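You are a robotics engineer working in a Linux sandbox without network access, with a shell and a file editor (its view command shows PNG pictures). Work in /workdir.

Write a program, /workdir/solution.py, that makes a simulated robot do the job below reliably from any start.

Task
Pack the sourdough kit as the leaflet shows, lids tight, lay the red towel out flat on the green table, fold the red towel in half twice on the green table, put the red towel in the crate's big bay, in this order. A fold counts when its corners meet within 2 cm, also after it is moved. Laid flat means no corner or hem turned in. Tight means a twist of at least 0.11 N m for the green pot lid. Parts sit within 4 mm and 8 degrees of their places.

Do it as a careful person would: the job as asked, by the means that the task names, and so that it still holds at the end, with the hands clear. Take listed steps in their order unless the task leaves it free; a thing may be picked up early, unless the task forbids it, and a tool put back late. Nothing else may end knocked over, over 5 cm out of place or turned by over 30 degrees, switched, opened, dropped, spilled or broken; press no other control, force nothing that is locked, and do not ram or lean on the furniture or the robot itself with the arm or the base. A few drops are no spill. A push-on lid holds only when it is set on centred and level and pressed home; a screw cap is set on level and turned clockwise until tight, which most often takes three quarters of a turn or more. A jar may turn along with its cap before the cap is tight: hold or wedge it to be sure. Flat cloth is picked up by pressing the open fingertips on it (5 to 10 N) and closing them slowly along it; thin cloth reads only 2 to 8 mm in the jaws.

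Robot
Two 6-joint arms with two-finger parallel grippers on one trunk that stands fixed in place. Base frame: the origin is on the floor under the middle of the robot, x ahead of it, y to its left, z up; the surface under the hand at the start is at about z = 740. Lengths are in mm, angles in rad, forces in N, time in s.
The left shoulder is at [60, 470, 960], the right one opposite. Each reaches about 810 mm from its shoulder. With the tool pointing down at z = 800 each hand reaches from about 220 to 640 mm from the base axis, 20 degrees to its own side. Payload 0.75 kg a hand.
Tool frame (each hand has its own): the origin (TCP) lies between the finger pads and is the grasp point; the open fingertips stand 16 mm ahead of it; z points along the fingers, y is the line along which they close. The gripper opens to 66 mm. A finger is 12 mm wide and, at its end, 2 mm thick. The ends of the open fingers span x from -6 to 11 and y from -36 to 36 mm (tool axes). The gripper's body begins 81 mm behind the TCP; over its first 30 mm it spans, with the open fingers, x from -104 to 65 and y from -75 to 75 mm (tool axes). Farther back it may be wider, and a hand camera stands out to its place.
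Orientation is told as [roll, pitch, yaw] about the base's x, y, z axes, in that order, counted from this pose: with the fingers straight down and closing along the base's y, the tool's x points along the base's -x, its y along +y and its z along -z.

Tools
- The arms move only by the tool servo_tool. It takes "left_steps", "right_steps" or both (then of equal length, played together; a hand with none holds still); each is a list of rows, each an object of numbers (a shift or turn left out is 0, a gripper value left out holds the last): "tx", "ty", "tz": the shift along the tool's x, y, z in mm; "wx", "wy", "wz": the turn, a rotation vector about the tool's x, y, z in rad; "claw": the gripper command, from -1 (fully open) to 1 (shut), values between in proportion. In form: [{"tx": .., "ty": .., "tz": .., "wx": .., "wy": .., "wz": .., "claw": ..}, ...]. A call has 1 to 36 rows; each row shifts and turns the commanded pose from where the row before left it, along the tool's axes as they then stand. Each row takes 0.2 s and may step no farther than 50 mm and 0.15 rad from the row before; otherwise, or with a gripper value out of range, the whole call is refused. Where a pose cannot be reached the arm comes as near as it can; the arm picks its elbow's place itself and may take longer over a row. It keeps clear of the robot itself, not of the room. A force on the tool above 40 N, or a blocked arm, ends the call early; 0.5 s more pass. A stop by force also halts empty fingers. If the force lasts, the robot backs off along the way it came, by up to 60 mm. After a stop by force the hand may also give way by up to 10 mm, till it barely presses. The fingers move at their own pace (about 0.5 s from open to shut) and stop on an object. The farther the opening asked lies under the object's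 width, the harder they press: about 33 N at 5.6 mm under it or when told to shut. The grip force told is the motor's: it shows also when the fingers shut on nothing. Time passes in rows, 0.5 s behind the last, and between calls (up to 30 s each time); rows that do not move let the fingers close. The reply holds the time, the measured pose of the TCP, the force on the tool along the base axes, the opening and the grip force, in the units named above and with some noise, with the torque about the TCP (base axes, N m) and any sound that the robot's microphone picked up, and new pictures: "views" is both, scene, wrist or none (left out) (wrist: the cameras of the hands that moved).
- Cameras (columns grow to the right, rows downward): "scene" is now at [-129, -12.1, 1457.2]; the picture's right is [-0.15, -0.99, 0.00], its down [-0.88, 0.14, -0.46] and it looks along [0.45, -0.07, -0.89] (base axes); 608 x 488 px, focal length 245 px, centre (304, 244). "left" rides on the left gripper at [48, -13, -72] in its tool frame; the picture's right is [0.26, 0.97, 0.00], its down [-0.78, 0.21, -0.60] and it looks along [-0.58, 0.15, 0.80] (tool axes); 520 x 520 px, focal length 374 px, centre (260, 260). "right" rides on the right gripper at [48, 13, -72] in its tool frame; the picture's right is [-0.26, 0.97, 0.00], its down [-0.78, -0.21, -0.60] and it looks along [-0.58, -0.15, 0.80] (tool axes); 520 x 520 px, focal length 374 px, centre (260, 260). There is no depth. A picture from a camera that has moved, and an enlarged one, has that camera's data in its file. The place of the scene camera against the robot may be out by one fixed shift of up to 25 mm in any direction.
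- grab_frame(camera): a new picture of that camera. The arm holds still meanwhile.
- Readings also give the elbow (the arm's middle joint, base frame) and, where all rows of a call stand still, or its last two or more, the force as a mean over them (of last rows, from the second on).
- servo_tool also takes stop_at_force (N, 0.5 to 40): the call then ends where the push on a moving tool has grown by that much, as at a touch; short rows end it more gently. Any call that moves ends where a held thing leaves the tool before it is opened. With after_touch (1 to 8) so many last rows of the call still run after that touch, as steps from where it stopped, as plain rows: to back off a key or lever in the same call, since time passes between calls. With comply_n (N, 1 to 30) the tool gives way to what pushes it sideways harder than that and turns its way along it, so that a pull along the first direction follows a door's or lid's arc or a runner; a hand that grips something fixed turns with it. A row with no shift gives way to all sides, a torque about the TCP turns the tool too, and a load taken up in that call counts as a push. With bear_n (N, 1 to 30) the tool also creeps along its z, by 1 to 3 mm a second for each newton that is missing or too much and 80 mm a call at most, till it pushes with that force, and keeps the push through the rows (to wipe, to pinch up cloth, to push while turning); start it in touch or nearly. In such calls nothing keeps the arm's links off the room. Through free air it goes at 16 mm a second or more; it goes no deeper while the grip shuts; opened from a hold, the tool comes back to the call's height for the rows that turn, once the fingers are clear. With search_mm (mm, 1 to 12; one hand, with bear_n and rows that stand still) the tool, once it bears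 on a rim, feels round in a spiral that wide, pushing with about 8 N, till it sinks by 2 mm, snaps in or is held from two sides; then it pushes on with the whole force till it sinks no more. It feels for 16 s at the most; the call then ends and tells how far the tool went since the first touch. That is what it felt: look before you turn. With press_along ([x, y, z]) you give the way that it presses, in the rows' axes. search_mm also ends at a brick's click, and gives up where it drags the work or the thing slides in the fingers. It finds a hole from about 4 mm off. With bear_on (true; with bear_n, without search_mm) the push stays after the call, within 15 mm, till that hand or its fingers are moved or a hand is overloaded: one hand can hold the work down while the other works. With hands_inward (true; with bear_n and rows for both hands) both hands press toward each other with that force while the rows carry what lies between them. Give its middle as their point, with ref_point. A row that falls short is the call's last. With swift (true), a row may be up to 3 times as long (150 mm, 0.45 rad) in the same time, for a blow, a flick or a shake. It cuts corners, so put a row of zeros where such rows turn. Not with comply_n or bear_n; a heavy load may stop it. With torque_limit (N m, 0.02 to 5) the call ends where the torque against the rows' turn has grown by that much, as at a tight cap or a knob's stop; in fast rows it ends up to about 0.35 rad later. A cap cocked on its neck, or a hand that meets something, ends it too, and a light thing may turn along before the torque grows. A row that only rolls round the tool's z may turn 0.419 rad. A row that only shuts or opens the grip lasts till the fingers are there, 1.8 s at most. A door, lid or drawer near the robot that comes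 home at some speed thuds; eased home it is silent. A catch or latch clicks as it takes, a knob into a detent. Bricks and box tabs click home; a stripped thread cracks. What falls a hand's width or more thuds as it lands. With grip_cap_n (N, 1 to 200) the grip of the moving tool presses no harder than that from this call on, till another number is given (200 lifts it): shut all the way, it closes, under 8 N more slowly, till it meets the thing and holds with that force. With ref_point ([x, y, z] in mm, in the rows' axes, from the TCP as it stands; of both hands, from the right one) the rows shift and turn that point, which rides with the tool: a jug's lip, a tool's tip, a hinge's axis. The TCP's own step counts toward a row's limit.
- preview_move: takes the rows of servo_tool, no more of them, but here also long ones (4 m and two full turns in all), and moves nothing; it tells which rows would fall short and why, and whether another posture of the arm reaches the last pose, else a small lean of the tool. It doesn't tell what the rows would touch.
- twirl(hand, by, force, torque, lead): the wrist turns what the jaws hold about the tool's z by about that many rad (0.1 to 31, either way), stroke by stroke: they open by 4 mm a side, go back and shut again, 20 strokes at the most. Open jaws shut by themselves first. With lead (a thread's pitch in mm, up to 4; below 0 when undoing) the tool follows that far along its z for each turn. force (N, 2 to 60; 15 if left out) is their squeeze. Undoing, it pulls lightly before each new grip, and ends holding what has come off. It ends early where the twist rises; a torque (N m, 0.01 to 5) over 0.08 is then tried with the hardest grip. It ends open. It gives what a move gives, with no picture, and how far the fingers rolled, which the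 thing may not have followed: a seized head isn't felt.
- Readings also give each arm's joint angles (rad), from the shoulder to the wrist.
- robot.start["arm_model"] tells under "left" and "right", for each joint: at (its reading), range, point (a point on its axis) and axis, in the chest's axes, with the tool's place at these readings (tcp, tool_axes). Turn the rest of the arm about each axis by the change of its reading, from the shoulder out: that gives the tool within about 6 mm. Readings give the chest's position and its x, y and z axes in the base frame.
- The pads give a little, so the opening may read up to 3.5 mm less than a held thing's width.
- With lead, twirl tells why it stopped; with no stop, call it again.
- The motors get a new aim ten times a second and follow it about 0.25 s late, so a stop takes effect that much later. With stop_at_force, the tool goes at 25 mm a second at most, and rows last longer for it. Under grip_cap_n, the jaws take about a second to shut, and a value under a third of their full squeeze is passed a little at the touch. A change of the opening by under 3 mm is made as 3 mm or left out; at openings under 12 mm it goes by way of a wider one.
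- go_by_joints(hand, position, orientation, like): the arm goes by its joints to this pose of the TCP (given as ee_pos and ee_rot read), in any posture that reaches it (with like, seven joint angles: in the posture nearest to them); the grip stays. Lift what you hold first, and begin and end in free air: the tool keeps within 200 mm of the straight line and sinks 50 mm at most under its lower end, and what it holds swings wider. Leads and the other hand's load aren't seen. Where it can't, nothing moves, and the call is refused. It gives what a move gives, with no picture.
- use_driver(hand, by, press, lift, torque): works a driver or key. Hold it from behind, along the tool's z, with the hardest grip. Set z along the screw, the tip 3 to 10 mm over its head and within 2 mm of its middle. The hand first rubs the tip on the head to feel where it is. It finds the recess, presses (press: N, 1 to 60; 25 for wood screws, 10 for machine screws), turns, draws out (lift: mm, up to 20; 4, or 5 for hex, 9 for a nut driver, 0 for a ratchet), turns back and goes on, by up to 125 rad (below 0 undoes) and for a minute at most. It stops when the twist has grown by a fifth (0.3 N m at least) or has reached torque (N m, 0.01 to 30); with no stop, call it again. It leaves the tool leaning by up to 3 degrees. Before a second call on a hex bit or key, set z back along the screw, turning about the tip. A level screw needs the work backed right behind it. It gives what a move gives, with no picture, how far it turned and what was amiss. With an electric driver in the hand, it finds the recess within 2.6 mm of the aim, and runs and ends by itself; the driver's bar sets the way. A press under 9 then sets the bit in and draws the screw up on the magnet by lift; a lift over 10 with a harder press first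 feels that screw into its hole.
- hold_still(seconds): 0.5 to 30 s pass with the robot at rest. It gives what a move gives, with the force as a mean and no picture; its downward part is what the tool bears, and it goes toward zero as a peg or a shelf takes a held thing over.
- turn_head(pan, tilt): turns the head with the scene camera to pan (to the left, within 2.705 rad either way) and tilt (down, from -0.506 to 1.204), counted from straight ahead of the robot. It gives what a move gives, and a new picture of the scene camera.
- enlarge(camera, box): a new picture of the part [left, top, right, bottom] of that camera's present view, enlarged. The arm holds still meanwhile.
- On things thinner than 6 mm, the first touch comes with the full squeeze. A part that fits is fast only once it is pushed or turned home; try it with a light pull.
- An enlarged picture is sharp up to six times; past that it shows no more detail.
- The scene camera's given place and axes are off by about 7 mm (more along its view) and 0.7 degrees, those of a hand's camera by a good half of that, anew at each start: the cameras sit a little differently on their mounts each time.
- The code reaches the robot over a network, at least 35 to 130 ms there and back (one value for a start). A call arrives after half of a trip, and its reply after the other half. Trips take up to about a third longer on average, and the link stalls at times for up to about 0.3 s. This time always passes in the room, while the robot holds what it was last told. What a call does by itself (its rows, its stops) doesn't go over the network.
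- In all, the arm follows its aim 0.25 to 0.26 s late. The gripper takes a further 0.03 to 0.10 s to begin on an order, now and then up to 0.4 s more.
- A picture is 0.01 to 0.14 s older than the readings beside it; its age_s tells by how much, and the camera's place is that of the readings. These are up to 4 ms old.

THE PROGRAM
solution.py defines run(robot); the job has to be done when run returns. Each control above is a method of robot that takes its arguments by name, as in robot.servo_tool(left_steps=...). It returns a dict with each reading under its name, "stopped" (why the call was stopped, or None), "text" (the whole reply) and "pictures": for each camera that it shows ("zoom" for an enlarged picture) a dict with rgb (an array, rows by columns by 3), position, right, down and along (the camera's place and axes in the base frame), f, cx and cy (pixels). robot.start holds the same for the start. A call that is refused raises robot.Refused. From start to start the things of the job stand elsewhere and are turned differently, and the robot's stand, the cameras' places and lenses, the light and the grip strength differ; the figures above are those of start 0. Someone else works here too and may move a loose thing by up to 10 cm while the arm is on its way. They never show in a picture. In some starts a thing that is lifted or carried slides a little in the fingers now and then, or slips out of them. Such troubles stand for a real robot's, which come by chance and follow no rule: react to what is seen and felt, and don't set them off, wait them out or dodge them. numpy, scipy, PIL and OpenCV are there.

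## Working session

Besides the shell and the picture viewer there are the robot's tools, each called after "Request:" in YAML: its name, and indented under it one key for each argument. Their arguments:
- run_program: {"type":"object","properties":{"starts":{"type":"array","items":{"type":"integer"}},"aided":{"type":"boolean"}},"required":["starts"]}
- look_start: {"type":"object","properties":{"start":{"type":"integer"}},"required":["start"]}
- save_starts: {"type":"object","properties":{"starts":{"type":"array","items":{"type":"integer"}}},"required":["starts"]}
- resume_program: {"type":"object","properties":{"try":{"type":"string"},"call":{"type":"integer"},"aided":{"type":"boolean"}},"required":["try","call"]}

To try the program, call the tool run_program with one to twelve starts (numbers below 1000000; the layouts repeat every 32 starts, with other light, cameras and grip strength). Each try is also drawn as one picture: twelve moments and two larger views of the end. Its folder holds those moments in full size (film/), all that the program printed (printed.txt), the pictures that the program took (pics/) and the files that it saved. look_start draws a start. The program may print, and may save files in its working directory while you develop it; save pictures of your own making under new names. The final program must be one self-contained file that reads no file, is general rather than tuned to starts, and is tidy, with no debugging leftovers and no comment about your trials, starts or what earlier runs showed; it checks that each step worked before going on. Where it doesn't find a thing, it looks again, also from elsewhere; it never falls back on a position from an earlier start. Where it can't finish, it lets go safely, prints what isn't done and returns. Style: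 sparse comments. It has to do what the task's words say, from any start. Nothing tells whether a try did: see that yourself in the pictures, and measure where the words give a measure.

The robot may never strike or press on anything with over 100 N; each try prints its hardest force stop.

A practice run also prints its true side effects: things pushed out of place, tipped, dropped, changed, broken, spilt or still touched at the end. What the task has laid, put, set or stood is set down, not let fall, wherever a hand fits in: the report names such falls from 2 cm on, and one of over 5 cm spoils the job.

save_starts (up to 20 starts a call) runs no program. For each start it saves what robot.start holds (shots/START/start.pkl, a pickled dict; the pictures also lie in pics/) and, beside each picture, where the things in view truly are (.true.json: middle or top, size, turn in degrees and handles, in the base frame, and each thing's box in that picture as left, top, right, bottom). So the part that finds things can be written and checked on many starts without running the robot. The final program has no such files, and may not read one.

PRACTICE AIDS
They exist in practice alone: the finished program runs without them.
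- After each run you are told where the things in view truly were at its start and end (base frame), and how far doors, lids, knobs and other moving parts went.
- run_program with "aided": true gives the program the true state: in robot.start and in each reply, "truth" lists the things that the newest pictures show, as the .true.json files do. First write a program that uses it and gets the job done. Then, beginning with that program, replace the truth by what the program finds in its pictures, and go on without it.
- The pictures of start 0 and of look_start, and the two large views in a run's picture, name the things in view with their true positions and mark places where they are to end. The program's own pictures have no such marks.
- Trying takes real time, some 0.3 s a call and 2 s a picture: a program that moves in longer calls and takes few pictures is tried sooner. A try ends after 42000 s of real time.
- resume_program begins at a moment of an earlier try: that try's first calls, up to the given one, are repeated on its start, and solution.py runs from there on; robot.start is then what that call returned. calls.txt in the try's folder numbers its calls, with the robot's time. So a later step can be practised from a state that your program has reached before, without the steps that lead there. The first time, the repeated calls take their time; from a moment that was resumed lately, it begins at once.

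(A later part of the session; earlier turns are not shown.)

```bash
cd /workdir && cat src/75_fold.py | head -520
```

```text
# ---------------------------------------------------------------- handling the towel

GAPE = 50.0
ONE_LAYER, TWO_LAYERS = 0.8, 4.0  # the least widths of fresh pinches
Grasp = collections.namedtuple('Grasp', 'point way play')  # the fingers close along way, give or take play degrees


def tip_grasp(tip):
    """A pinch with the outer fingertip just inside the tip; at a true corner it closes across the long hem."""
    if tip.hem is None:
        return Grasp(tip.point - (GAPE / 2 + 10) * tip.out, -tip.out, 40 if tip.angle < 75 * DEG else 90)
    side = -np.sqrt(2) * tip.out - tip.hem
    way = unit(side + 0.18 * tip.hem)
    return Grasp(tip.point + 14 * tip.hem + 6 * side + GAPE / 2 * way, way, 20)


def limb(arm, T):
    """Points of the hand and the forearm."""
    q = arm.joints(T)
    elbow = arm.shoulder + spin(q[0] * Z) @ spin(q[1] * Y) @ UPPER
    core = np.vstack([np.linspace(carry(T, -110 * Z), wrist(T), 4), np.linspace(wrist(T), elbow, 10)])
    return np.vstack([carry(T, hand_points(GAPE))] + [core + 35 * way for way in (X, Y, Z, -X, -Y, -Z)])


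class Hands:
    """Pinches, carries and lets go of cloth."""

    def __init__(self, rig, scene):
        self.rig, self.scene = rig, scene
        self.holding = []  # the latest last

    def span(self):
        return norm(self.holding[0].tip - self.holding[-1].tip)

    def move(self, *legs, speed=210.0, rest=0):
        arrived = self.rig.go(*legs, speed=speed, rest=rest, touching=len(legs[0]) > 1)
        log('  moved', arrived, [(arm.side, arm.miss(T), arm.width, int(180 - tilt(T) / DEG), self.rig.reply[arm.side + '_ft_force']) for arm, T in legs[-1].items()])  #DBG
        if not arrived:
            self.jaws(self.holding, [0])
        if any(arm.width < ONE_LAYER for arm in self.holding):
            raise Trouble('the towel slipped out of the fingers')
        if not arrived:
            self.rig.go(legs[-1], speed=speed / 2)

    def jaws(self, arms, widths, shifts=None):
        """Takes the fingers through the widths, briskly if the hands shift meanwhile; tells whether they got to the end."""
        rows = {arm: [{'claw': float(1 - 2 * width / OPEN)} for width in widths] for arm in arms}
        for arm, shift in (shifts or {}).items():
            path = [shifted(arm.aim, (k + 1) / len(widths) * shift) for k in range(len(widths))]
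            for row, step in zip(rows[arm], arm.rows(path)):
                row.update(step)
        return self.rig.play(rows)

    def bear(self, poses, force):
        self.rig.follow({arm: arm.path(shifted(T, 8 * Z), 90) + arm.path(arm.pressing(force, T), 70, shifted(T, 8 * Z))
                         for arm, T in poses.items()}, touching=True)

    def approach(self, poses, gape):
        self.jaws(poses, [gape])
        Relief(self.scene, 'towel').travel({arm: shifted(T, 40 * Z) for arm, T in poses.items()}, 0)

    def level(self):
        """Touches the table with each fingertip, to learn at which roll both bear alike."""
        relief, poses, heights = Relief(self.scene), {}, []
        for arm in self.rig.arms:
            spots = [pose([x, arm.sign * y, TABLE], downward(-arm.sign * 60 * DEG)) @ pose(-TIP)
                     for x in range(350, 540, 30) for y in range(120, 440, 30) if abs(arm.sign * y - self.scene.table.foot[1]) < 540]
            poses[arm] = min(spots, key=lambda T: relief.cost(arm, shifted(T, Z), hand_points(OPEN)))
        self.jaws(poses, [OPEN])
        relief.travel({arm: shifted(T, 20 * Z) for arm, T in poses.items()}, 0)
        for side in (1, -1):
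            tip = TIP + side * (OPEN / 2 + 2) * Y
            self.bear({arm: T @ pose(tip, spin(side * 3 * DEG * X)) @ pose(-tip) for arm, T in poses.items()}, 9)
            heights.append([carry(arm.tool, tip)[2] for arm in poses])
        for arm, roll in zip(poses, np.subtract(*heights) / (OPEN + 4)):
            log('level', arm.side, '%.2f' % (roll / DEG), heights, arm.tip)  #DBG
            arm.correct_roll(roll * (abs(roll) < 1.5 * DEG))
        self.withdraw(poses, 130)

    def gather(self, poses, ways, gape, force):
        """The outer fingertips gather the cloth along the ways, or with no way both do, slowly."""
        shut = {arm: shifted(T, gape / 2 * ways[arm]) for arm, T in poses.items()}
        for _ in range(3):
            shifts = {arm: gape / 2 * ways[arm] for arm in poses if ways[arm].any()}
            self.bear({arm: shifted(T, -shifts.get(arm, 0)) for arm, T in shut.items()}, force)
            if self.jaws(poses, np.linspace(gape, 0, 2 + int(gape / (5 if shifts else 9)))[1:], shifts):
                break
            gape = max(arm.width for arm in poses)
        else:
            self.jaws(poses, [0])
        for arm, T in shut.items(): log('pinch', arm.side, carry(T, TIP), 'lean %.0f' % (180 - tilt(T) / DEG), arm.miss(T), arm.width, gape, force)  #DBG
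        return shut

    def pinch(self, poses, ways, gape, doubled=False):
        """Tells whether all hands caught cloth. To catch both layers of doubled cloth takes a firmer push."""
        shut = self.gather(poses, ways, gape, 20 if doubled else 9)
        for force in (23, 26):
            thin = {arm: T for arm, T in poses.items() if doubled and arm.width < TWO_LAYERS}
            if thin:
                self.jaws(thin, np.linspace(12, gape, 4))
                self.gather(thin, ways, gape, force)
        caught = all(arm.width > (0.6 * TWO_LAYERS if doubled else ONE_LAYER) for arm in poses)
        self.rig.go({arm: shifted(T, 12 * Z) for arm, T in shut.items()}, speed=50)
        self.holding += poses
        return caught

    def smooth_out(self, poses, ways, gape, pull=0):
        """Opens the fingers while they bear down, the outer ones against the ways, which spreads the pleats again.

        Before that they draw the cloth between the hands taut by pull."""
        self.bear(poses, 6)
        if pull:
            self.rig.follow({arm: arm.path(arm.pressing(6, shifted(T, -pull * ways[arm])), 40, arm.aim)
                             for arm, T in poses.items()}, touching=True)
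            log('  pulled', pull, [(arm.side, arm.miss(T)) for arm, T in poses.items()])  #DBG
        self.jaws(poses, np.linspace(12, gape, 6), {arm: -(gape / 2 + 4) * way for arm, way in ways.items()})
        log('  smoothed', [(arm.side, arm.miss(T), arm.width) for arm, T in poses.items()])  #DBG
        self.withdraw(poses)

    def slip_off(self, way, by=18):
        """The leading fingers open a little, and the others tip the pleat over that way."""
        self.jaws(self.holding, (12, 16, 16), {arm: 5 * way for arm in self.holding})
        self.rig.go({arm: shifted(arm.tool, 9 * Z) for arm in self.holding})
        self.jaws(self.holding, (20, 25, 30), {arm: (by + 7) * way for arm in self.holding})
        self.jaws(self.holding, (30, 30, GAPE), {arm: 40 * Z for arm in self.holding})
        self.withdraw(self.holding)

    def let_go(self, arms):
        """Lowers what these hands hold, and opens them there."""
        relief, goals = Relief(self.scene, 'towel'), {}
        for arm in set(arms) & set(self.holding):
            room = -relief.depths(carry(arm.tool, hand_points(GAPE)))[2]
            if room > 30:
                goals[arm] = reaching(arm, arm.tip - (room - 15) * Z, arm.tool[:3, :3])
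        if goals:
            self.rig.go(goals)
        self.jaws(arms, [GAPE])
        self.withdraw(arms)

    def withdraw(self, arms, rise=20):
        self.holding = [arm for arm in self.holding if arm not in arms]
        raised = {arm: shifted(arm.tool, rise * Z) for arm in arms}
        self.rig.go(raised, {arm: T @ pose(-40 * Z) for arm, T in raised.items()}, speed=130)
        self.rig.park(arms)

    def recover(self):
        """Takes away the hands that hold nothing."""
        self.holding = [arm for arm in self.holding if arm.width > ONE_LAYER]
        empty = [arm for arm in self.rig.arms if arm not in self.holding]
        if empty:
            self.let_go(empty)


class Drape:
    """The towel as both hands hold it on a line, with cloth that long hanging from them.

    The line is given by its middle and by the bearing across it, away from the robot."""

    def __init__(self, hands, length, edge=0, gape=GAPE, doubled=False):
        self.hands, self.arms, self.gape, self.doubled = hands, hands.rig.arms, gape, doubled
        self.length, self.drop, self.edge = length, length + 12, edge
        self.middle = self.angle = self.span = None

    def poses(self, middle, angle, wider=0):
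        along = heading(angle + np.pi / 2)
        return {arm: self.hand(arm, middle + arm.sign * (self.span / 2 + wider) * along, middle, angle) for arm in self.arms}

    def hand(self, arm, point, middle, angle):
        """Close together the hands lean apart, the far-reaching one more. On the table the fingertips stay level."""
        lean = np.interp(self.span, (170, 290), (1, 0)) * (26 - arm.sign * np.clip(middle[1] / 20, -9, 9) * np.cos(angle))
        yaw = angle - arm.sign * np.pi / 2
        R = spin(5 * DEG * self.edge * heading(angle - np.pi / 2)) @ downward(yaw, lean * DEG)
        if point[2] < TABLE + 4:
            return reaching(arm, point, R, 0, yaw + np.pi * (np.cos(yaw - arm.radial(point)) < 0), 0.88)
        spare = -30 * heading(angle) * (point[2] < TABLE + 60 and np.cos(angle - arm.radial(point)) < 0)
        return shifted(reaching(arm, point + spare, R), -spare)

    def ways(self):
        return {arm: self.edge * heading(self.angle) for arm in self.arms}

    def approach(self, left, right):
        self.middle, self.span = np.r_[(left + right)[:2] / 2, TABLE + 2], max(norm(left - right), 130)
        self.angle = bearing(np.cross(left - right, Z))
        self.hands.approach(self.poses(self.middle + 30 * Z, self.angle, 30 * (self.span < 250)), self.gape)

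    def pick_up(self):
        poses, ways = self.poses(self.middle, self.angle), self.ways()
        self.hands.move({arm: shifted(T, 35 * Z) for arm, T in poses.items()}, speed=120)
        held = self.hands.pinch(poses, ways, self.gape, self.doubled)
        left, right = (carry(poses[arm], TIP) + self.gape / 2 * ways[arm] for arm in self.arms)
        self.middle, self.span = (left + right) / 2 + 12 * Z, norm(left - right)
        if held:
            self.span *= 1.022
            self.sweep(self.middle, self.angle, *[(0.3 * z * self.edge, z) for z in (70, self.drop + 40)])
        else:
            self.smooth_out()
        return held

    def sweep(self, origin, angle, *offsets, speed=150, rest=0):
        """Takes the line through places given by how far they lie behind and above the origin."""
        legs = []
        for behind, above in offsets:
            middle = origin + behind * heading(angle) + above * Z
            count = int(max(norm(middle - self.middle) / (0.2 * speed), abs(angle - self.angle) / 0.09)) + 2
            legs += list(map(self.poses, np.linspace(self.middle, middle, count), np.linspace(self.angle, angle, count)))[1:]
            self.middle, self.angle = middle, angle
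        self.hands.move(*legs, speed=240, rest=rest)

    def comb(self):
        """Draws the hanging cloth over the edge of the plate, so that all its hems curl away from the robot."""
        drop, back = self.drop, 10 * np.sqrt(self.drop - 25)
        snap(self.hands.rig, 'lifted')  #DBG
        self.sweep(np.array([PLATE[0], 0, PLATE[1]]), 0, (50, drop - 55), (-back, drop - 50), (20 - back, drop + 15), (90, drop + 15))

    def lay(self, end, angle, lead, edge=NEAR):
        """Lays the cloth down toward the end, where that edge is to be.

        It lands too far off by lead and is drawn up low over the ground, which makes all its layers taut."""
        drop = self.drop
        landing = [(drop - 22, drop + 55), (drop, drop + 40), (drop, drop + 7), (drop - 55, drop - 25),
                   (.45 * drop - 5, .63 * drop), (.18 * drop - 5, .33 * drop), (10, 24), (-2, 8), (-lead, 7)]
        landing = np.add(landing, (lead, 0)) * (edge, 1)
        self.sweep(end, angle, landing[0])
        self.sweep(end, angle, *landing[1:3], speed=100, rest=2)
        snap(self.hands.rig, 'hung')  #DBG
        self.sweep(end, angle, *landing[3:], speed=120)
        snap(self.hands.rig, 'laid')  #DBG

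    def draw_over(self, wall, angle, floor):
        """Hangs the cloth behind a wall, given by its foot on that side, and lays it on the floor in front of it.

        The wall turns the ends of all layers back before they land, so that none tucks under."""
        drop, down = self.drop, floor - wall[2]
        self.sweep(wall, angle, (-30, drop + 50), (40, drop + 45))
        self.sweep(wall, angle, (40, drop - 3), speed=100, rest=1)
        snap(self.hands.rig, 'hung')  #DBG
        arc = np.array([(-.06, .98), (-.25, .92), (-.43, .72), (-.6, .48), (-.77, .26), (-.92, .11)]) * drop
        self.sweep(wall, angle, *arc[:3], speed=90); snap(self.hands.rig, 'over'); arc = arc[3:]  #DBG
        self.sweep(wall, angle, *arc, (-drop - 6, down + 7), (-drop - 20, down + 6), speed=90)
        snap(self.hands.rig, 'laid', ['left'])  #DBG

    def smooth_out(self):
        self.span -= 4
        self.hands.smooth_out(self.poses(np.r_[self.middle[:2], TABLE + 2], self.angle), self.ways(), self.gape)


class Sheet(Drape):
    """The open towel, held by the corners of its near or its far edge. Far out the hands lean off the leaflet."""

    turned_over = False

    def hand(self, arm, point, middle, angle):
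        yaw = angle + arm.sign * self.edge * (135 if self.turned_over else 45) * DEG
        toward = yaw if self.edge == FAR and not self.turned_over else None
        return reaching(arm, point, downward(yaw), np.interp(point[0], (430, 520), (0, 22)), toward)

    def ways(self):
        return {arm: self.edge * heading(self.angle - arm.sign * self.edge * 45 * DEG) for arm in self.arms}

    def stretch(self):
        """Moves the hands apart till the hem holds them back."""
        while self.span < min(self.hands.span() + 8, LONG - 60):
            self.span += 12
            self.sweep(self.middle, self.angle, (0, 0))
        log('stretched', self.span, self.hands.span())  #DBG
        self.span = self.hands.span() + 2


class Folder:
    """Works in a lane of the table to the left of the crate; its origin is the middle of the flat towel's near hem."""

    def __init__(self, rig, scene):
        self.rig, self.scene, self.hands = rig, scene, Hands(rig, scene)

    @property
    def origin(self):
        crate = carry(self.scene.crate.T, CRATE_CORNERS)[:, 1].max()
        return np.array([max(self.scene.table.foot[0] - 340, 268), np.clip(crate + 245, 30, 120), TABLE])

    def picture(self):
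        lane = self.origin + [[-25, -400, 0], [-25, 400, 0], [480, 0, 0]]
        return self.rig.overview(np.vstack([lane, GRID[self.scene.towel > 0]]), 1040)

    def look(self, height=2):
        return Outline(self.picture(), TABLE + height)

    def pinching(self, arm, grasp, relief):
        """The cost and the tool pose of the best way to make that pinch."""
        others = [cKDTree(limb(other, other.tool)) for other in self.hands.holding if other is not arm]
        options = []
        for half, off in itertools.product((-90, 90), range(-grasp.play, grasp.play + 1, 10)):
            yaw = bearing(grasp.way) + (half + off) * DEG
            for least in (0, 14, 28):
                T = reaching(arm, grasp.point, downward(yaw), least, yaw)
                cost = relief.cost(arm, shifted(T, 6 * Z), hand_points(GAPE), 35) / 3 + abs(off) + (180 - tilt(T) / DEG) / 2
                cramped = any(arm.strain(shifted(T, side * OPEN / 2 * T[:3, 1] - 12 * Z)) > 0.95 for side in (1, -1))
                astride = relief.depths(carry(T, np.linspace(TIP - OPEN / 2 * Y, TIP + OPEN / 2 * Y, 12)))[2] > 10
                if cost < np.inf and not cramped and not astride and all(other.query(limb(arm, T))[0].min() > 20 for other in others):
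                    options.append((cost + 15 * abs(wrap(yaw - arm.radial(grasp.point))), T))
                    break
        return min(options, key=first, default=(np.inf, None))

    def pinch(self, plan):
        """Pinches the towel where plan(outline) says, farther in after each miss."""
        relief = Relief(self.scene, 'towel')
        for gape in (GAPE, GAPE + 8, OPEN):
            poses, ways = {}, {}
            for arm, grasp in plan(self.look()).items():
                point = grasp.point + 0.7 * (gape - GAPE) * grasp.way
                cost, poses[arm] = self.pinching(arm, grasp._replace(point=point), relief)
                if cost == np.inf:
                    raise Trouble('the towel cannot be reached')
                ways[arm] = poses[arm][:3, 1] * np.sign(poses[arm][:3, 1] @ grasp.way)
            self.hands.approach(poses, gape)
            if self.hands.pinch(poses, ways, gape):
                return
            self.hands.let_go(poses)
        raise Trouble('the fingers miss the towel')

    def first_grip(self, outline):
        """The handiest tip."""
        relief = Relief(self.scene, 'towel')
        tips = sorted(outline.tips, key=lambda tip: tip.angle)[:3]
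        tips += [outline.extreme(way)._replace(angle=np.pi, hem=None) for way in (Y, -Y, -X)]
        middle = outline.points.mean(0)
        tips += [Tip((middle + point) / 2 - 35 * X, -X, 2 * np.pi, None) for point in (middle, *outline.middles())]
        _, arm, tip = min(((self.pinching(arm, tip_grasp(tip), relief)[0] / 3 + tip.angle / DEG + 30 * (tip.hem is None)
                            + 100 * (tip.point[0] < 265), arm, tip) for arm in self.rig.arms for tip in tips), key=first)
        return {arm: tip_grasp(tip)}

    def regrip(self, outline):
        """A hand takes the trailing corner on its side: the free hand, or else the one with the older grip.

        Where the towel hangs by a diagonal, that hand holds on toward which the corner's long hem runs."""
        holding = self.hands.holding
        arm, keeper = sorted(self.rig.arms, key=lambda arm: arm is holding[-1])
        if arm in holding:
            if self.hands.span() < LONG and outline.lies_open():
                return self.hands.let_go(self.rig.arms)
            if self.hands.span() > LONG:
                hems = {arm: outline.trailing(arm).hem for arm in (arm, keeper)}
                arm = next((arm for arm, hem in hems.items() if hem is not None and hem[1] * arm.sign < 0), arm)
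            self.hands.let_go([arm])
            if outline.area < 0.38:
                return
        self.pinch(lambda outline: {arm: tip_grasp(outline.trailing(arm))})

    def hanging(self, x, ys, z, least=0):
        return {arm: reaching(arm, np.array([x, y, TABLE + max(z, 15)]), downward(-arm.sign * 50 * DEG), least)
                for arm, y in ys.items()}

    def stretch(self):
        """Moves the hands apart till the towel holds them back; returns their places across the lane."""
        middle, span = self.origin[1], max(self.hands.span(), 200)
        while span < 520:
            self.hands.move(self.hanging(430, {arm: middle + arm.sign * span / 2 for arm in self.rig.arms}, 420))
            if self.hands.span() < span - 8:
                break
            span += 20
        log('span', span, self.hands.span())  #DBG
        return {arm: middle + arm.sign * (self.hands.span() / 2 + 1) for arm in self.rig.arms}

    def hanging_length(self):
        try:
            outline, top = self.look(), self.hands.holding[0].tip
        except Trouble:
            return 200  # too short to hang into the picture
        eye, lowest = outline.view.eye, outline.extreme(-X).point
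        bottom = eye + (lowest - eye) * (top[0] - 8 - eye[0]) / (lowest[0] - eye[0])
        log('length', top[2] - bottom[2], top)  #DBG
        return np.clip(top[2] - bottom[2], 150, 490)

    def trail(self):
        """Lets the towel hang and draws it away over the table, so that its lowest part trails toward the robot."""
        holding, self.scene.towel[:] = self.hands.holding, 0
        top = max(arm.tip[2] for arm in holding) + 60
        self.hands.move({arm: reaching(arm, np.r_[arm.tip[:2], top], arm.tool[:3, :3]) for arm in holding})
        if len(holding) == 1:
            lanes = [{holding[0]: holding[0].sign * y} for y in (70, 0, 0, 40, 130)]
            self.hands.move(self.hanging(390, lanes.pop(0), 540), rest=3)
        else:
            lanes = [self.stretch()] * 4
        length = self.hanging_length()
        self.hands.move(self.hanging(232, lanes[0], length + 35), rest=3)
        self.hands.move(*[self.hanging(x, ys, length + z, 24)
                          for (x, z), ys in zip(((240, 15), (410, -65), (583, -290)), lanes[1:])], speed=160)

    def lift(self, drape, plan, height=2):
        """Lifts the towel by the two points that plan(outline, deeper) gives, farther in after each miss."""
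        for deeper in (0, 2, 4, 6):
            outline = self.look(height)
            drape.approach(*plan(outline, deeper))
            if outline.has_moved(self.picture()):
                log('MOVED')  #DBG
                self.rig.park()
            elif drape.pick_up():
                return drape
        raise Trouble('the fingers miss the towel')

    def spread(self, outline, held, edge):
        """Lifts the towel by the corners of one edge and lays it out so that they form that or the other edge."""
        def plan(outline, deeper):
            left, right = (tip.point for tip in outline.ends(held))
            along = (26 + deeper) * unit(left - right)
            return np.array([left - along, right + along]) + held * np.cross(along, Z)

        depth = SHORT if held == edge else np.clip(outline.sides[1::2].max(), SHORT - 50, SHORT)
        sheet = self.lift(Sheet(self.hands, depth - 44, held), plan)
        if outline.hem(held)[0] < LONG - 12:
            sheet.stretch()
        sheet.turned_over = held != edge
        if edge == NEAR:
            sheet.comb()
        sheet.lay(self.origin + (44 if edge == NEAR else depth - 44) * X, 0, 5, edge)
        if sheet.turned_over:
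            self.hands.let_go(self.rig.arms)
        else:
            sheet.smooth_out()

    def iron(self, outline, corners, pull=0, height=2):
        """Strokes flat a corner for each hand: the inner fingertip pins the cloth, the outer one skims over it."""
        relief, poses, ways = Relief(self.scene, 'towel'), {}, {}
        for k in corners:
            arm, corner, lack = self.rig.arms[k < 2], outline.corners[k], outline.lacks()[k]
            way = unit(outline.corners.mean(0) - corner)
            inside = np.clip(lack + max(44, lack + 8), 56, 130)
            cost, T = self.pinching(arm, Grasp(corner + (inside - 35) * way, way, 30), relief)
            if cost < np.inf and all(norm(gap(T, other)[:3]) > 220 for other in poses.values()):
                ways[arm] = way = unit(T[:3, 1] * (T[:3, 1] @ way))
                poses[arm] = pose(corner + inside * way, spin(3 * DEG * np.cross(Z, way)) @ T[:3, :3]) @ pose(-TIP)
        if not poses:
            return outline
        self.hands.approach(poses, 0)
        self.hands.smooth_out(poses, ways, 62, pull * (len(poses) == 2))
        return self.look(height)

    def smooth(self, outline, landed):
        """Irons the corners of the edge that landed last; a towel in shape is drawn taut and ironed crosswise."""
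        if not outline.measures(LONG, SHORT, 32):
            return self.iron(outline, [k for k in ((0, 3) if landed == NEAR else (1, 2)) if outline.ears()[k]])
        for pair in ([0, 2], [1, 3]):
            slack = np.hypot(LONG, SHORT) - norm(np.subtract(*outline.corners[pair]))
            lacks = outline.lacks()
            outline = self.iron(outline, pair, np.clip(slack / 2, 0, 12) + 5)
            outline = self.iron(outline, [k for k in pair if outline.ears()[k] and outline.lacks()[k] < lacks[k] - 5])
        return outline

    def neaten(self, outline):
        """Lifts the open towel by the edge that landed last and lays it out anew; tells whether it got flat.

        A corner that ironing does not bring out is tucked under, so the towel is then turned over."""
        landed = NEAR
        for rounds_left in reversed(range(8)):
            outline = self.smooth(outline, landed)
            length = outline.hem(landed)[0]
            log('NEATEN', landed, outline.ears(), outline.is_whole(NEAR), outline.is_whole(FAR), '%.0f' % length, outline.is_flat())  #DBG
            if outline.is_flat() or not rounds_left or outline.area < 0.55 or length < 0.7 * LONG:
                return outline.is_flat()
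            edge = NEAR if outline.ears().any() and length > LONG - 60 else landed
            log('SPREAD', 'N' if landed == NEAR else 'X' if edge == NEAR else 'F')  #DBG
            self.spread(outline, landed, edge)
            outline, landed = self.look(), -edge

    def flatten(self, deadline):
        blind = 0
        while self.rig.reply['time_s'] < deadline and blind < 4:
            try:
                outline = self.look()
                if self.hands.holding:
                    self.regrip(outline)
                elif outline.lies_open() and self.neaten(outline):
                    return
                else:
                    self.pinch(self.first_grip)
                blind = 0
            except Trouble as trouble:
                log('TROUBLE', trouble)  #DBG
                self.hands.recover()
                if not self.hands.holding:
                    self.scene.survey()
                    blind += 1
            while self.hands.holding:
                try:
                    self.trail()
                    break
                except Trouble as trouble:
                    log('TROUBLE', trouble)  #DBG
                    self.hands.let_go(sorted(self.hands.holding, key=lambda arm: arm.width)[:1])
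        raise Trouble('the towel does not lie flat')

    def take_off_crate(self):
        """Moves the towel to the lane if it lies in or on the crate."""
        if (footprint(carry(self.scene.crate.T, 0.9 * CRATE_CORNERS)) * self.scene.towel > 0).sum() > 200:
            self.pinch(self.first_grip)
            arm = self.hands.holding[0]
            way = (min(arm.tip[0], 480), arm.tip[1], 200), (380, 0, 400), (400, 110, 200)
            self.hands.move(*[self.hanging(x, {arm: y}, z) for x, y, z in way])
            self.hands.let_go([arm])
            self.scene.survey()

    def halve(self, drape, sides, margins, offset):
        """Lifts the towel by the middles of two sides, so that both halves hang.

        The half that will lie below goes round the fingertips, so it is given more length by the offset."""
        def plan(outline, deeper):
            left, right = outline.middles()[sides]
            along = unit(left - right)
            return np.array([left - (margins[0] + deeper) * along, right + margins[1] * along]) + offset * np.cross(along, Z)

        return self.lift(drape, plan, 3)

    def fold_lengthwise(self):
        """Leaves the doubled towel aslant, so that each hand reaches the middle of one long side."""
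        x, angle = max(self.origin[0] + 52, 355), 25 * DEG
        drape = self.halve(Drape(self.hands, (SHORT - GAPE) / 2), [3, 1], (18, 18), 6)
        drape.comb()
        drape.lay(np.array([x, 0.4 * x - 17, TABLE]) + GAPE / 2 * heading(angle), angle, 15)
        self.hands.slip_off(-heading(angle))
        outline = self.iron(self.look(4), [1, 2], height=4)
        log('fold1', np.int32(outline.stripe_depths(*outline.corners[[1, 2]])))  #DBG
```

```bash
cd /workdir && sed -n 520,560p src/75_fold.py; cat src/90_run.py; cat src/70_towel.py; cat src/55_plan.py
```

```text
        log('fold1', np.int32(outline.stripe_depths(*outline.corners[[1, 2]])))  #DBG
        if not outline.measures(LONG, SHORT / 2 - 2, 15):
            raise Trouble('the first fold is uneven')

    def fold_across(self):
        """Lands the halves on the table over the crate's end wall."""
        C = self.scene.crate.T
        wall = carry(C, (22, 192.5, Crate.FLOOR))
        angle = min(bearing(C[:3, 0]), (wall[0] - 402) / 204) - np.pi / 2
        drape = self.halve(Drape(self.hands, (LONG - GAPE) / 2, doubled=True), [2, 0], (24, 12), 4)
        snap(self.rig, 'lifted')  #DBG
        drape.draw_over(wall, angle, TABLE)
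        self.hands.slip_off(-heading(angle))
        if not self.look(8).measures(LONG / 2 - 5, SHORT / 2, 28):
            raise Trouble('the second fold is uneven')

    def stow(self):
        """Takes the folded towel by its last fold and draws it into the bay over the far wall."""
        def plan(outline, deeper):
            left, right = outline.corners[[2, 3]]
            along = unit(left - right)
            return np.array([left - 26 * along, right + 16 * along]) + (7 + deeper) * np.cross(along, Z)

        crate = self.scene.crate
        angle = bearing(crate.T[:3, 0])
        drape = self.lift(Drape(self.hands, LONG / 2 - 38, NEAR, 62), plan, 10)
        snap(self.rig, 'lifted')  #DBG
        drape.draw_over(carry(crate.T, (123.5, 76, 0)), angle, TABLE + Crate.FLOOR)
        self.hands.slip_off(-heading(angle), 12)
        self.scene.survey()
        outline = self.look(12)
        inside = (np.abs(carry(inverse(crate.T), outline.points) - Crate.BAY) < 135).all()
        if not inside or not outline.measures(SHORT / 2 - 8, LONG / 2 - 18, 38):
            raise Trouble('the towel does not lie folded in the bay')
# ---------------------------------------------------------------- the job

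PATIENCE = 1500.0  # seconds after which the towel is not begun again


def put_towel_away(scene, packer, folder):
    """Begins again with laying the towel out whenever a later step comes out wrong."""
    with contextlib.suppress(Trouble):
        packer.set_rest_aside()
        folder.hands.level()
    deadline = scene.rig.reply['time_s'] + PATIENCE
    for tries_left in reversed(range(5)):
        try:
            folder.take_off_crate()
            packer.push_crate_aside()
            checkpoint(scene, 'aside')  #DBG
            folder.flatten(deadline)
            checkpoint(scene, 'flat')  #DBG
            folder.fold_lengthwise()
            checkpoint(scene, 'fold1')  #DBG
            scene.survey()
            packer.fetch_crate()
            checkpoint(scene, 'fetched')  #DBG
            folder.fold_across()
            checkpoint(scene, 'fold2')  #DBG
            scene.survey()
            return folder.stow()
        except Trouble:
            log('TOWEL TROUBLE', _sys.exc_info()[1])  #DBG
            folder.hands.let_go(scene.rig.arms)
            scene.survey()
            if not tries_left:
                raise


def run(robot):
    rig = Rig(robot)
    scene = Scene(rig)
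    packer, folder = Packer(rig, scene), Folder(rig, scene)
    undone = 'the kit is not packed, and the towel is not folded and put away'
    try:
        scene.survey()
        gauge(scene)  #DBG
        scene.calibrate()
        packer.pack()
        checkpoint(scene, 'packed')  #DBG
        undone = 'the towel is not folded and put away'
        put_towel_away(scene, packer, folder)
        print('Done: the kit is packed, and the folded towel lies in the bay.')
    except Trouble as trouble:
        print(f'Not done: {undone} ({trouble}).')
    try:
        packer.let_go()
        packer.put_rest_back()
    except Trouble as trouble:
        print(f'Not done: tidying up ({trouble}).')
# ---------------------------------------------------------------- seeing the towel

LONG, SHORT = 393.0, 353.0
STRIPES = 34.0  # their distance from the long hems
NEAR, FAR = 1, -1
Tip = collections.namedtuple('Tip', 'point out angle hem')


def quadrangle(points):
    """The near right, far right, far left and near left corner, from a line fitted to each side."""
    box = np.c_[cv2.boxPoints(cv2.minAreaRect(np.float32(points[:, :2]))), points[:4, 2]]
    box = box[np.argsort([bearing(corner - box.mean(0)) for corner in box])]
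    lines = []
    for a, b in zip(np.roll(box, 1, 0), box):
        along, inward = unit(b - a), np.cross(Z, unit(b - a))
        s, depth = (points - a) @ along, (points - a) @ inward
        near = (np.abs(s / norm(b - a) - 0.5) < 0.38) & (depth < 0.4 * depth.max())
        slope, offset = stats.siegelslopes(depth[near], s[near]) if near.sum() > 20 else (0, 0)
        normal = inward - slope * along
        lines.append(np.r_[normal[:2], -offset - normal @ a])
    meets = np.cross(lines, np.roll(lines, -1, 0))
    return np.c_[meets[:, :2] / meets[:, 2:], box[:, 2]]


class Outline:
    """The towel's outline in a scene picture, cast on the plane at z, and its pointed places."""

    def __init__(self, view, z=TABLE + 2):
        self.red = red = morph(view.tint('red') > 0.5, cv2.MORPH_OPEN, 1)
        pale = (view.tint('table') < 0.3) & (view.rgb[..., 1] > 0.9 * np.median(view.rgb[..., 1]))
        self.view, self.stripes = view, np.float32(pale & ~red & morph(red, cv2.MORPH_CLOSE, 14))
        patches = blobs(morph(red | (self.stripes > 0), cv2.MORPH_CLOSE, 4), 3000)
        if not patches:
            raise Trouble('the towel is not in view')
        pixels = max(cv2.findContours(np.uint8(patches[0]), cv2.RETR_EXTERNAL, cv2.CHAIN_APPROX_NONE)[0], key=len)
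        points = ndimage.gaussian_filter1d(view.onto(pixels[:, 0], z), 1.5, axis=0, mode='wrap')
        run = np.r_[0, np.cumsum(norm(np.diff(points, axis=0), axis=1))]
        self.points = np.stack([np.interp(np.arange(0, run[-1], 2.0), run, column) for column in points.T], 1)
        self.area = cv2.contourArea(np.float32(self.points[:, :2])) / (LONG * SHORT)
        self.corners = quadrangle(self.points)
        self.sides = norm(self.corners - np.roll(self.corners, 1, 0), axis=1)  # near, right, far, left
        before, after = (unit(np.roll(self.points, 18 * way, 0) - np.roll(self.points, 3 * way, 0)) for way in (1, -1))
        angles = np.arctan2(np.cross(after, before)[:, 2], (before * after).sum(1)) % (2 * np.pi)
        bulge = self.points - ndimage.gaussian_filter1d(self.points, 8, axis=0, mode='wrap')
        height = norm(bulge, axis=1) * (angles < 140 * DEG)
        peaks = (height > 2) & (height == ndimage.maximum_filter1d(height, 25, mode='wrap'))
        self.tips = [self.tip(k, -unit(before[k] + after[k]), angles[k]) for k in np.flatnonzero(peaks)]
        show_outline(view, self)  #DBG

    def tip(self, k, out, angle):
        """The stripes run beside the long hem, so they end in the other edge of a true corner."""
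        inside = np.roll(self.points, -k, 0) - 9 * out
        before, after = (sample(self.stripes, self.view.project(inside[way * np.arange(4, 23)])).mean() for way in (-1, 1))
        is_corner = abs(before - after) > 0.15 and 60 * DEG < angle < 125 * DEG
        hem = spin(np.sign(before - after) * 135 * DEG * Z) @ out if is_corner else None
        return Tip(self.points[k] + 1.5 * out, out, angle, hem)

    def extreme(self, way):
        """The tip that sticks out farthest that way."""
        point = self.points[(self.points @ way).argmax()]
        close = self.points[norm(self.points - point, axis=1) < 45]
        return min([tip for tip in self.tips if norm(tip.point - point) < 25]
                   + [Tip(point, unit(point - close.mean(0)), np.pi, None)], key=lambda tip: tip.angle)

    def trailing(self, arm):
        return self.extreme(unit([-1, 0.45 * arm.sign, 0]))

    def ends(self, edge):
        """The left and the right tip of the near or the far edge."""
        return [self.extreme(unit([-edge, side, 0])) for side in (1, -1)]

    def middles(self):
        """The places on the near, right, far and left side that lie halfway between the very tips of the corners."""
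        before, after = (unit(self.corners - np.roll(self.corners, way, 0)) for way in (1, -1))
        tips = np.array([self.points[far > far.max() - 3].mean(0) for far in unit(before + after) @ self.points.T])
        halfway = (tips + np.roll(tips, 1, 0)) / 2
        edge = self.points[cKDTree(self.points).query(halfway, 21)[1]].mean(1)
        return edge + ((halfway - edge) * before).sum(1, keepdims=True) * before

    def has_moved(self, view):
        return (morph(view.tint('red') > 0.5, cv2.MORPH_OPEN, 2) & ~morph(self.red, cv2.MORPH_DILATE, 6)).sum() > 800

    def stripe_depths(self, left, right):
        """How far the stripes lie behind the edge between the two points, at places along it; 0 where none show."""
        edge = self.points[cKDTree(self.points).query(np.linspace(left, right, 16)[1:-1])[1]]
        depths = np.arange(0, 80, 2.0)
        marks = sample(self.stripes, self.view.project(edge[:, None] + depths[:, None] * np.cross(unit(left - right), Z)))
        return (marks.sum(1) > 3) * (marks @ depths) / (marks.sum(1) + 1e-6)

    def hem(self, edge):
        """The length of that edge, and the depths of the stripes behind it."""
        left, right = (tip.point for tip in self.ends(edge)[::edge])
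        return norm(left - right), self.stripe_depths(left, right)

    def lies_open(self):
        """Whether it is spread with a long hem toward the robot, turned in or not."""
        left, right = (tip.point for tip in self.ends(NEAR))
        length, depths = self.hem(NEAR)
        return self.area > 0.55 and length > max(0.7 * LONG, 2.4 * abs(left[0] - right[0])) and (depths > 0).mean() > 0.7

    def is_whole(self, edge):
        """Whether that edge is a long hem in its full length."""
        length, depths = self.hem(edge)
        return abs(length - LONG) < 18 and (np.abs(depths - STRIPES) < 9).mean() > 0.75

    def lacks(self):
        """How far the cloth stays short of each corner."""
        return cKDTree(self.points).query(self.corners)[0]

    def ears(self):
        """Which corners are turned in."""
        tips = [self.extreme(unit(corner - self.corners.mean(0))) for corner in self.corners]
        return np.array([tip.angle for tip in tips]) / DEG + self.lacks() > 122

    def flaw(self):
        """How far it strays from a four-sided shape."""
        sides = np.vstack([np.linspace(a, b, 30) for a, b in zip(np.roll(self.corners, 1, 0), self.corners)])
        return cKDTree(self.points).query(sides)[0].max()

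    def measures(self, width, depth, tolerance):
        return np.abs(self.sides - (width, depth, width, depth)).max() < tolerance

    def is_flat(self):
        return (self.measures(LONG, SHORT + 3, 15) and self.flaw() < 15 and not self.ears().any()
                and self.is_whole(NEAR) and self.is_whole(FAR))
# ---------------------------------------------------------------- keeping clear

PLATE = 200, 833  # front edge and top of the plate that bears the arms
BODY = np.array([[x, y, -81.0] for x in np.linspace(-104, 65, 13) for y in np.linspace(-75, 75, 11)
                 if abs(x) < 50 or abs(y) < 40]
                + [[65, y, z] for z in np.linspace(-72, -150, 6) for y in np.linspace(-45, 45, 7)])


def hand_points(opening):
    fingers = [[x, side * (opening / 2 + y), TIP[2] - d] for d in range(0, 97, 8) for side in (-1, 1)
               for x in np.linspace(-3 - .353 * d, 10 + .196 * d, 3 + d // 30) for y in (.095 * d, 2 + .445 * d)]
    return np.vstack([fingers, BODY])


def reaching(arm, point, R, least=0, toward=None, ease=0.6):
    """The pose with the fingertips at the point and the axes R leant outward by as nearly least degrees as will do."""
    axis, options = np.cross(heading(arm.radial(point) if toward is None else toward), Z), []
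    for lean in sorted(range(0, 85, 2), key=lambda lean: abs(lean - least)):
        T = pose(point, spin(lean * DEG * axis) @ R) @ pose(-TIP)
        options.append((arm.strain(T), T))
        if options[-1][0] < ease:
            break
    return min(options, key=first)[1]


def slanted(T, point):
    """The pose leant a little more about that point of the tool."""
    return pose(carry(T, point), spin(9 * DEG * unit(np.cross(T[:3, 2], Z))) @ T[:3, :3]) @ pose(-point)


class Relief:
    """How high things stand on the table, widened by margins of -1 to 4 cells; the first leaves out the soft towel."""

    def __init__(self, scene, *without):
        hard = TABLE + scene.leaflet
        hard[GRID[..., 0] < PLATE[0]] = PLATE[1]
        for thing in scene.known:
            if thing not in without:
                for corners in thing.corners():
                    corners = carry(thing.T, corners)
                    hard = np.maximum(hard, footprint(corners) * np.float32(corners[:, 2].max()))
        self.rig, self.heights = scene.rig, hard if 'towel' in without else np.maximum(hard, TABLE + scene.towel)
        self.maps = np.array([cv2.erode(hard, disk(1))] + [cv2.dilate(self.heights, disk(margin)) for margin in range(5)])

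    def depths(self, points):
        """How deep the points reach into the relief, for each margin."""
        i, j = cells(points).T
        return (self.maps[:, i, j] - points[:, 2]).max(1)

    def cost(self, arm, T, points, rise=80):
        """How awkward and how tight the pose is; about 40 at the limit of what can be done."""
        strain = max(arm.strain(T), arm.strain(shifted(T, rise * Z)))
        if strain > 1:
            return np.inf
        depths, q = self.depths(carry(T, points)), arm.joints(T)
        return (np.inf if depths[0] > 0 else
                np.clip(depths[1:], 0, 8) @ (6, 2, 1, .5, .3) + 40 * strain ** 3 + 2 * abs(q[3]) + 1.5 * q[5] ** 2)

    def best_pose(self, arm, part, place, hold, play):
        """The cost and the tool pose of the best way to have the part, held so, at that place, with play for the fingers."""
        points, best = hand_points(min(part.girth(hold) + play, OPEN)), (np.inf, None)
        for turn in range(part.turns):
            T = place @ pose(R=spin(2 * np.pi * turn / part.turns * Z)) @ inverse(hold)
            if abs(T[2, 1]) < 0.15:
                cramped = 0 if part.is_round else 100 * max(arm.strain(slanted(T, TIP)) - 0.85, 0)
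                best = min(best, (self.cost(arm, T, points) + cramped, T), key=first)
        return best

    def route(self, arm, goal):
        """Up, across over everything and down to the goal."""
        points, path = hand_points(arm.width), [arm.tool]
        if arm.load:
            points = np.vstack([points] + [carry(arm.hold, corners) for corners in arm.load.corners()])
        top = max(T[2, 3] + self.depths(carry(T, points))[-1] for T in path + arm.path(goal, 60)) + 15
        if not arm.load and norm(arm.miss(goal)[:2]) > 40:
            top = max(top, TABLE + 95)
        for T in [shifted(T, (top - T[2, 3]) * Z) for T in (arm.tool, goal) if T[2, 3] < top] + [goal]:
            path += arm.path(T, start=path[-1])
        return path[1:]

    def travel(self, goals, rest=2):
        for _ in range(3):
            self.rig.follow({arm: self.route(arm, goal) for arm, goal in goals.items()}, rest)
            for arm in goals:
                arm.check_load()
            if all(norm(arm.miss(goal)) < 12 for arm, goal in goals.items()):
                return
        raise Trouble('an arm is held up')
```

```bash
cd /workdir && cat dev/x12.py; cat dev/ident.py; cat build.py; ls dev | tr '\n' ' '
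```

```text
def run(robot):
    _pickle.dump(robot.start, open('start.pkl', 'wb'))
    rig = Rig(robot); s = Scene(rig); p, f = Packer(rig, s), Folder(rig, s)
    DBG.update(cap=75 * 60); real = lambda: _time.time() - DBG['t0']
    try:
        s.survey(); gauge(s); s.calibrate()
        s.parts, s.pots, s.lids, p.set_rest_aside = [], [], [], lambda: None
        for k in range(3):
            log('TOWEL', attempt(lambda: put_towel_away(s, p, f)), 'real %.0f' % real())
            s.survey(); cloth('END')
            if real() > DBG['cap'] - 2000: break
    except Cap: log('CAP')
STARTS = {0: [276, 86, 1070, 399, -216, 1014, -129, -12, 1457, 2449], 1: [464, 369, 983, 349, -44, 1018, -120, 9, 1465, 2760], 2: [364, 205, 1012, 328, -131, 1007, -124, -3, 1461, 2277], 3: [286, 40, 1076, 364, -279, 1003, -117, -4, 1468, 2683], 4: [360, 211, 1012, 268, -109, 1061, -124, 2, 1461, 3103], 5: [352, 22, 950, 356, -361, 1075, -118, -12, 1467, 2854], 6: [362, 673, 1060, 366, -262, 1015, -97, 0, 1494, 2306], 7: [341, 88, 976, 431, -302, 1016, -126, -10, 1460, 2625], 8: [273, 98, 1052, 321, -148, 1007, -107, -12, 1480, 2462], 9: [345, 76, 986, 361, -208, 974, -99, -1, 1490, 2478], 10: [386, 229, 1038, 342, -86, 1009, -102, 14, 1486, 2717], 11: [463, 304, 974, 328, -130, 982, -105, 1, 1482, 2279], 12: [344, 79, 994, 315, -160, 1040, -124, 0, 1461, 3038], 13: [342, 87, 979, 352, -225, 1047, -102, 7, 1486, 2351], 14: [356, 218, 1011, 343, -79, 1014, -108, 1, 1478, 2718], 15: [395, 604, 939, 393, -444, 1049, -110, -17, 1477, 2284], 16: [437, 310, 1022, 345, -68, 994, -104, 6, 1484, 2966], 17: [354, 221, 1026, 278, -76, 1057, -121, -8, 1464, 2345], 18: [311, 169, 1058, 329, -129, 1042, -101, -6, 1488, 2460], 19: [396, 275, 1057, 346, -62, 990, -112, 8, 1474, 2687], 20: [341, 91, 1030, 348,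 -230, 1018, -126, -9, 1460, 2306], 21: [348, 62, 1017, 470, -360, 1015, -116, -14, 1470, 2711], 22: [286, 40, 1057, 402, -298, 1053, -122, -8, 1462, 3007], 23: [265, 118, 1081, 373, -186, 996, -123, -5, 1462, 2447], 24: [408, 221, 993, 347, -55, 1012, -129, 7, 1457, 2292], 25: [353, 223, 1067, 347, -55, 983, -110, 6, 1475, 2681], 26: [418, 261, 979, 286, -23, 1074, -126, -2, 1459, 2288], 27: [347, 66, 1024, 404, -225, 997, -104, -16, 1485, 2374], 28: [328, 132, 1035, 270, -103, 1060, -101, -2, 1488, 2865], 29: [304, 740, 1062, 324, -140, 1045, -102, 4, 1486, 2436], 30: [328, 135, 1040, 332, -120, 1045, -110, -2, 1476, 3028], 31: [286, 44, 1074, 433, -404, 1079, -119, -13, 1466, 2389]}
def identify(s):
    v = list(s['left_ee_pos']) + list(s['right_ee_pos']) + list(s['pictures']['scene']['position']) + [10 * s['pictures']['scene']['f']]
    return min(STARTS, key=lambda i: norm(np.subtract(STARTS[i], v)))
class Cap(BaseException): pass
_record = record
def record(*a):
    _record(*a)
    if _time.time() - DBG['t0'] > DBG.get('cap', 1e9): raise Cap
import traceback as _tb
def attempt(step):
    try: step(); return True
    except Exception: log('EXCEPTION', _tb.format_exc())
_take = Packer.take
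def take(self, arm, part, hold):
    ok = _take(self, arm, part, hold)
    where, lean, side = DBG.get('drops', {}).get(part.name, (None,) * 3)
    if ok and where and side in ('', arm.side):
        del DBG['drops'][part.name]; s = self.scene
        at = {'table': arm.tip * (1, 1, 0) + TABLE * Z, 'free': next(self.free_spots(Relief(s, part), 60), pose(arm.tip * (1, 1, 0) + TABLE * Z))[:3, 3], 'towel': GRID[s.towel > 0].mean(0) + 30 * Z, 'bay': carry(s.crate.T, 20 * Y), 'deck': carry(s.crate.T, [35, -125, 40])}[where]
        T = reaching(arm, at + 95 * Z, downward(arm.radial(at)), min(180 - tilt(hold) / DEG + lean, 60))
        Relief(s, part).travel({arm: T})
        log('DROP', part.name, where, 'tilt %.0f' % (tilt(arm.tool @ arm.hold) / DEG))
        arm.grip(OPEN); arm.go(shifted(arm.tool, 30 * Z)); arm.grip(0); arm.check_load()
    return ok
Packer.take = take
import sys,glob,re
# build.py [final] [extra files...]
args=sys.argv[1:]; final='final' in args; extra=[a for a in args if a.endswith('.py')]
out=next((a[2:] for a in args if a.startswith('o=')),'solution.py')
parts=[open(f).read().rstrip('\n') for f in sorted(glob.glob('/workdir/src/*.py'))]
s='\n\n\n'.join(parts)+'\n'
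if final: s=''.join(l for l in s.splitlines(True) if '#DBG' not in l)
else: s+='\n\n'+open('/workdir/dev/dbg.py').read()+''.join('\n\n'+open(f).read() for f in extra)
open(out,'w').write(s); compile(s,out,'exec')
70_towel_021.py 75_fold_026.py an1.py base0.py cal_1.pkl cal_11.pkl chain.py col0.py crate0.py crate1.py dbg.py err0.pkl err5.pkl fin0.py geo0.py h1.py h2.py h3.py h4.py holds.pkl ident.py kin0.py kmock.py lib.py mock.py outl.pkl packed.pkl plan_pic.py replay.py src_027 src_028 src_030b state.py t1.py t10.py t11.py t12.py t13.py t14.py t15.py t16.py t17.py t18.py t19.py t2.py t20.py t21.py t22.py t23.py t24.py t25.py t26.py t27.py t28.py t29.py t3.py t30.py t31.py t32.py t33.py t34.py t35.py t36.py t37.py t38.py t4.py t40.py t41.py t42.py t43.py t44.py t45.py t46.py t47.py t48.py t49.py t5.py t50.py t51.py t52.py t53.py t54.py t55.py t56.py t57.py t58.py t59.py t6.py t60.py t61.py t62.py t63.py t64.py t65.py t66.py t67.py t68.py t7.py t8.py t9.py tl.py tm.py v49.pkl vis0.py vv.py x1.py x10.py x11.py x12.py x2.py x2_028.py x3.py x4.py x5.py x6.py x7.py x8.py x9.py 
```

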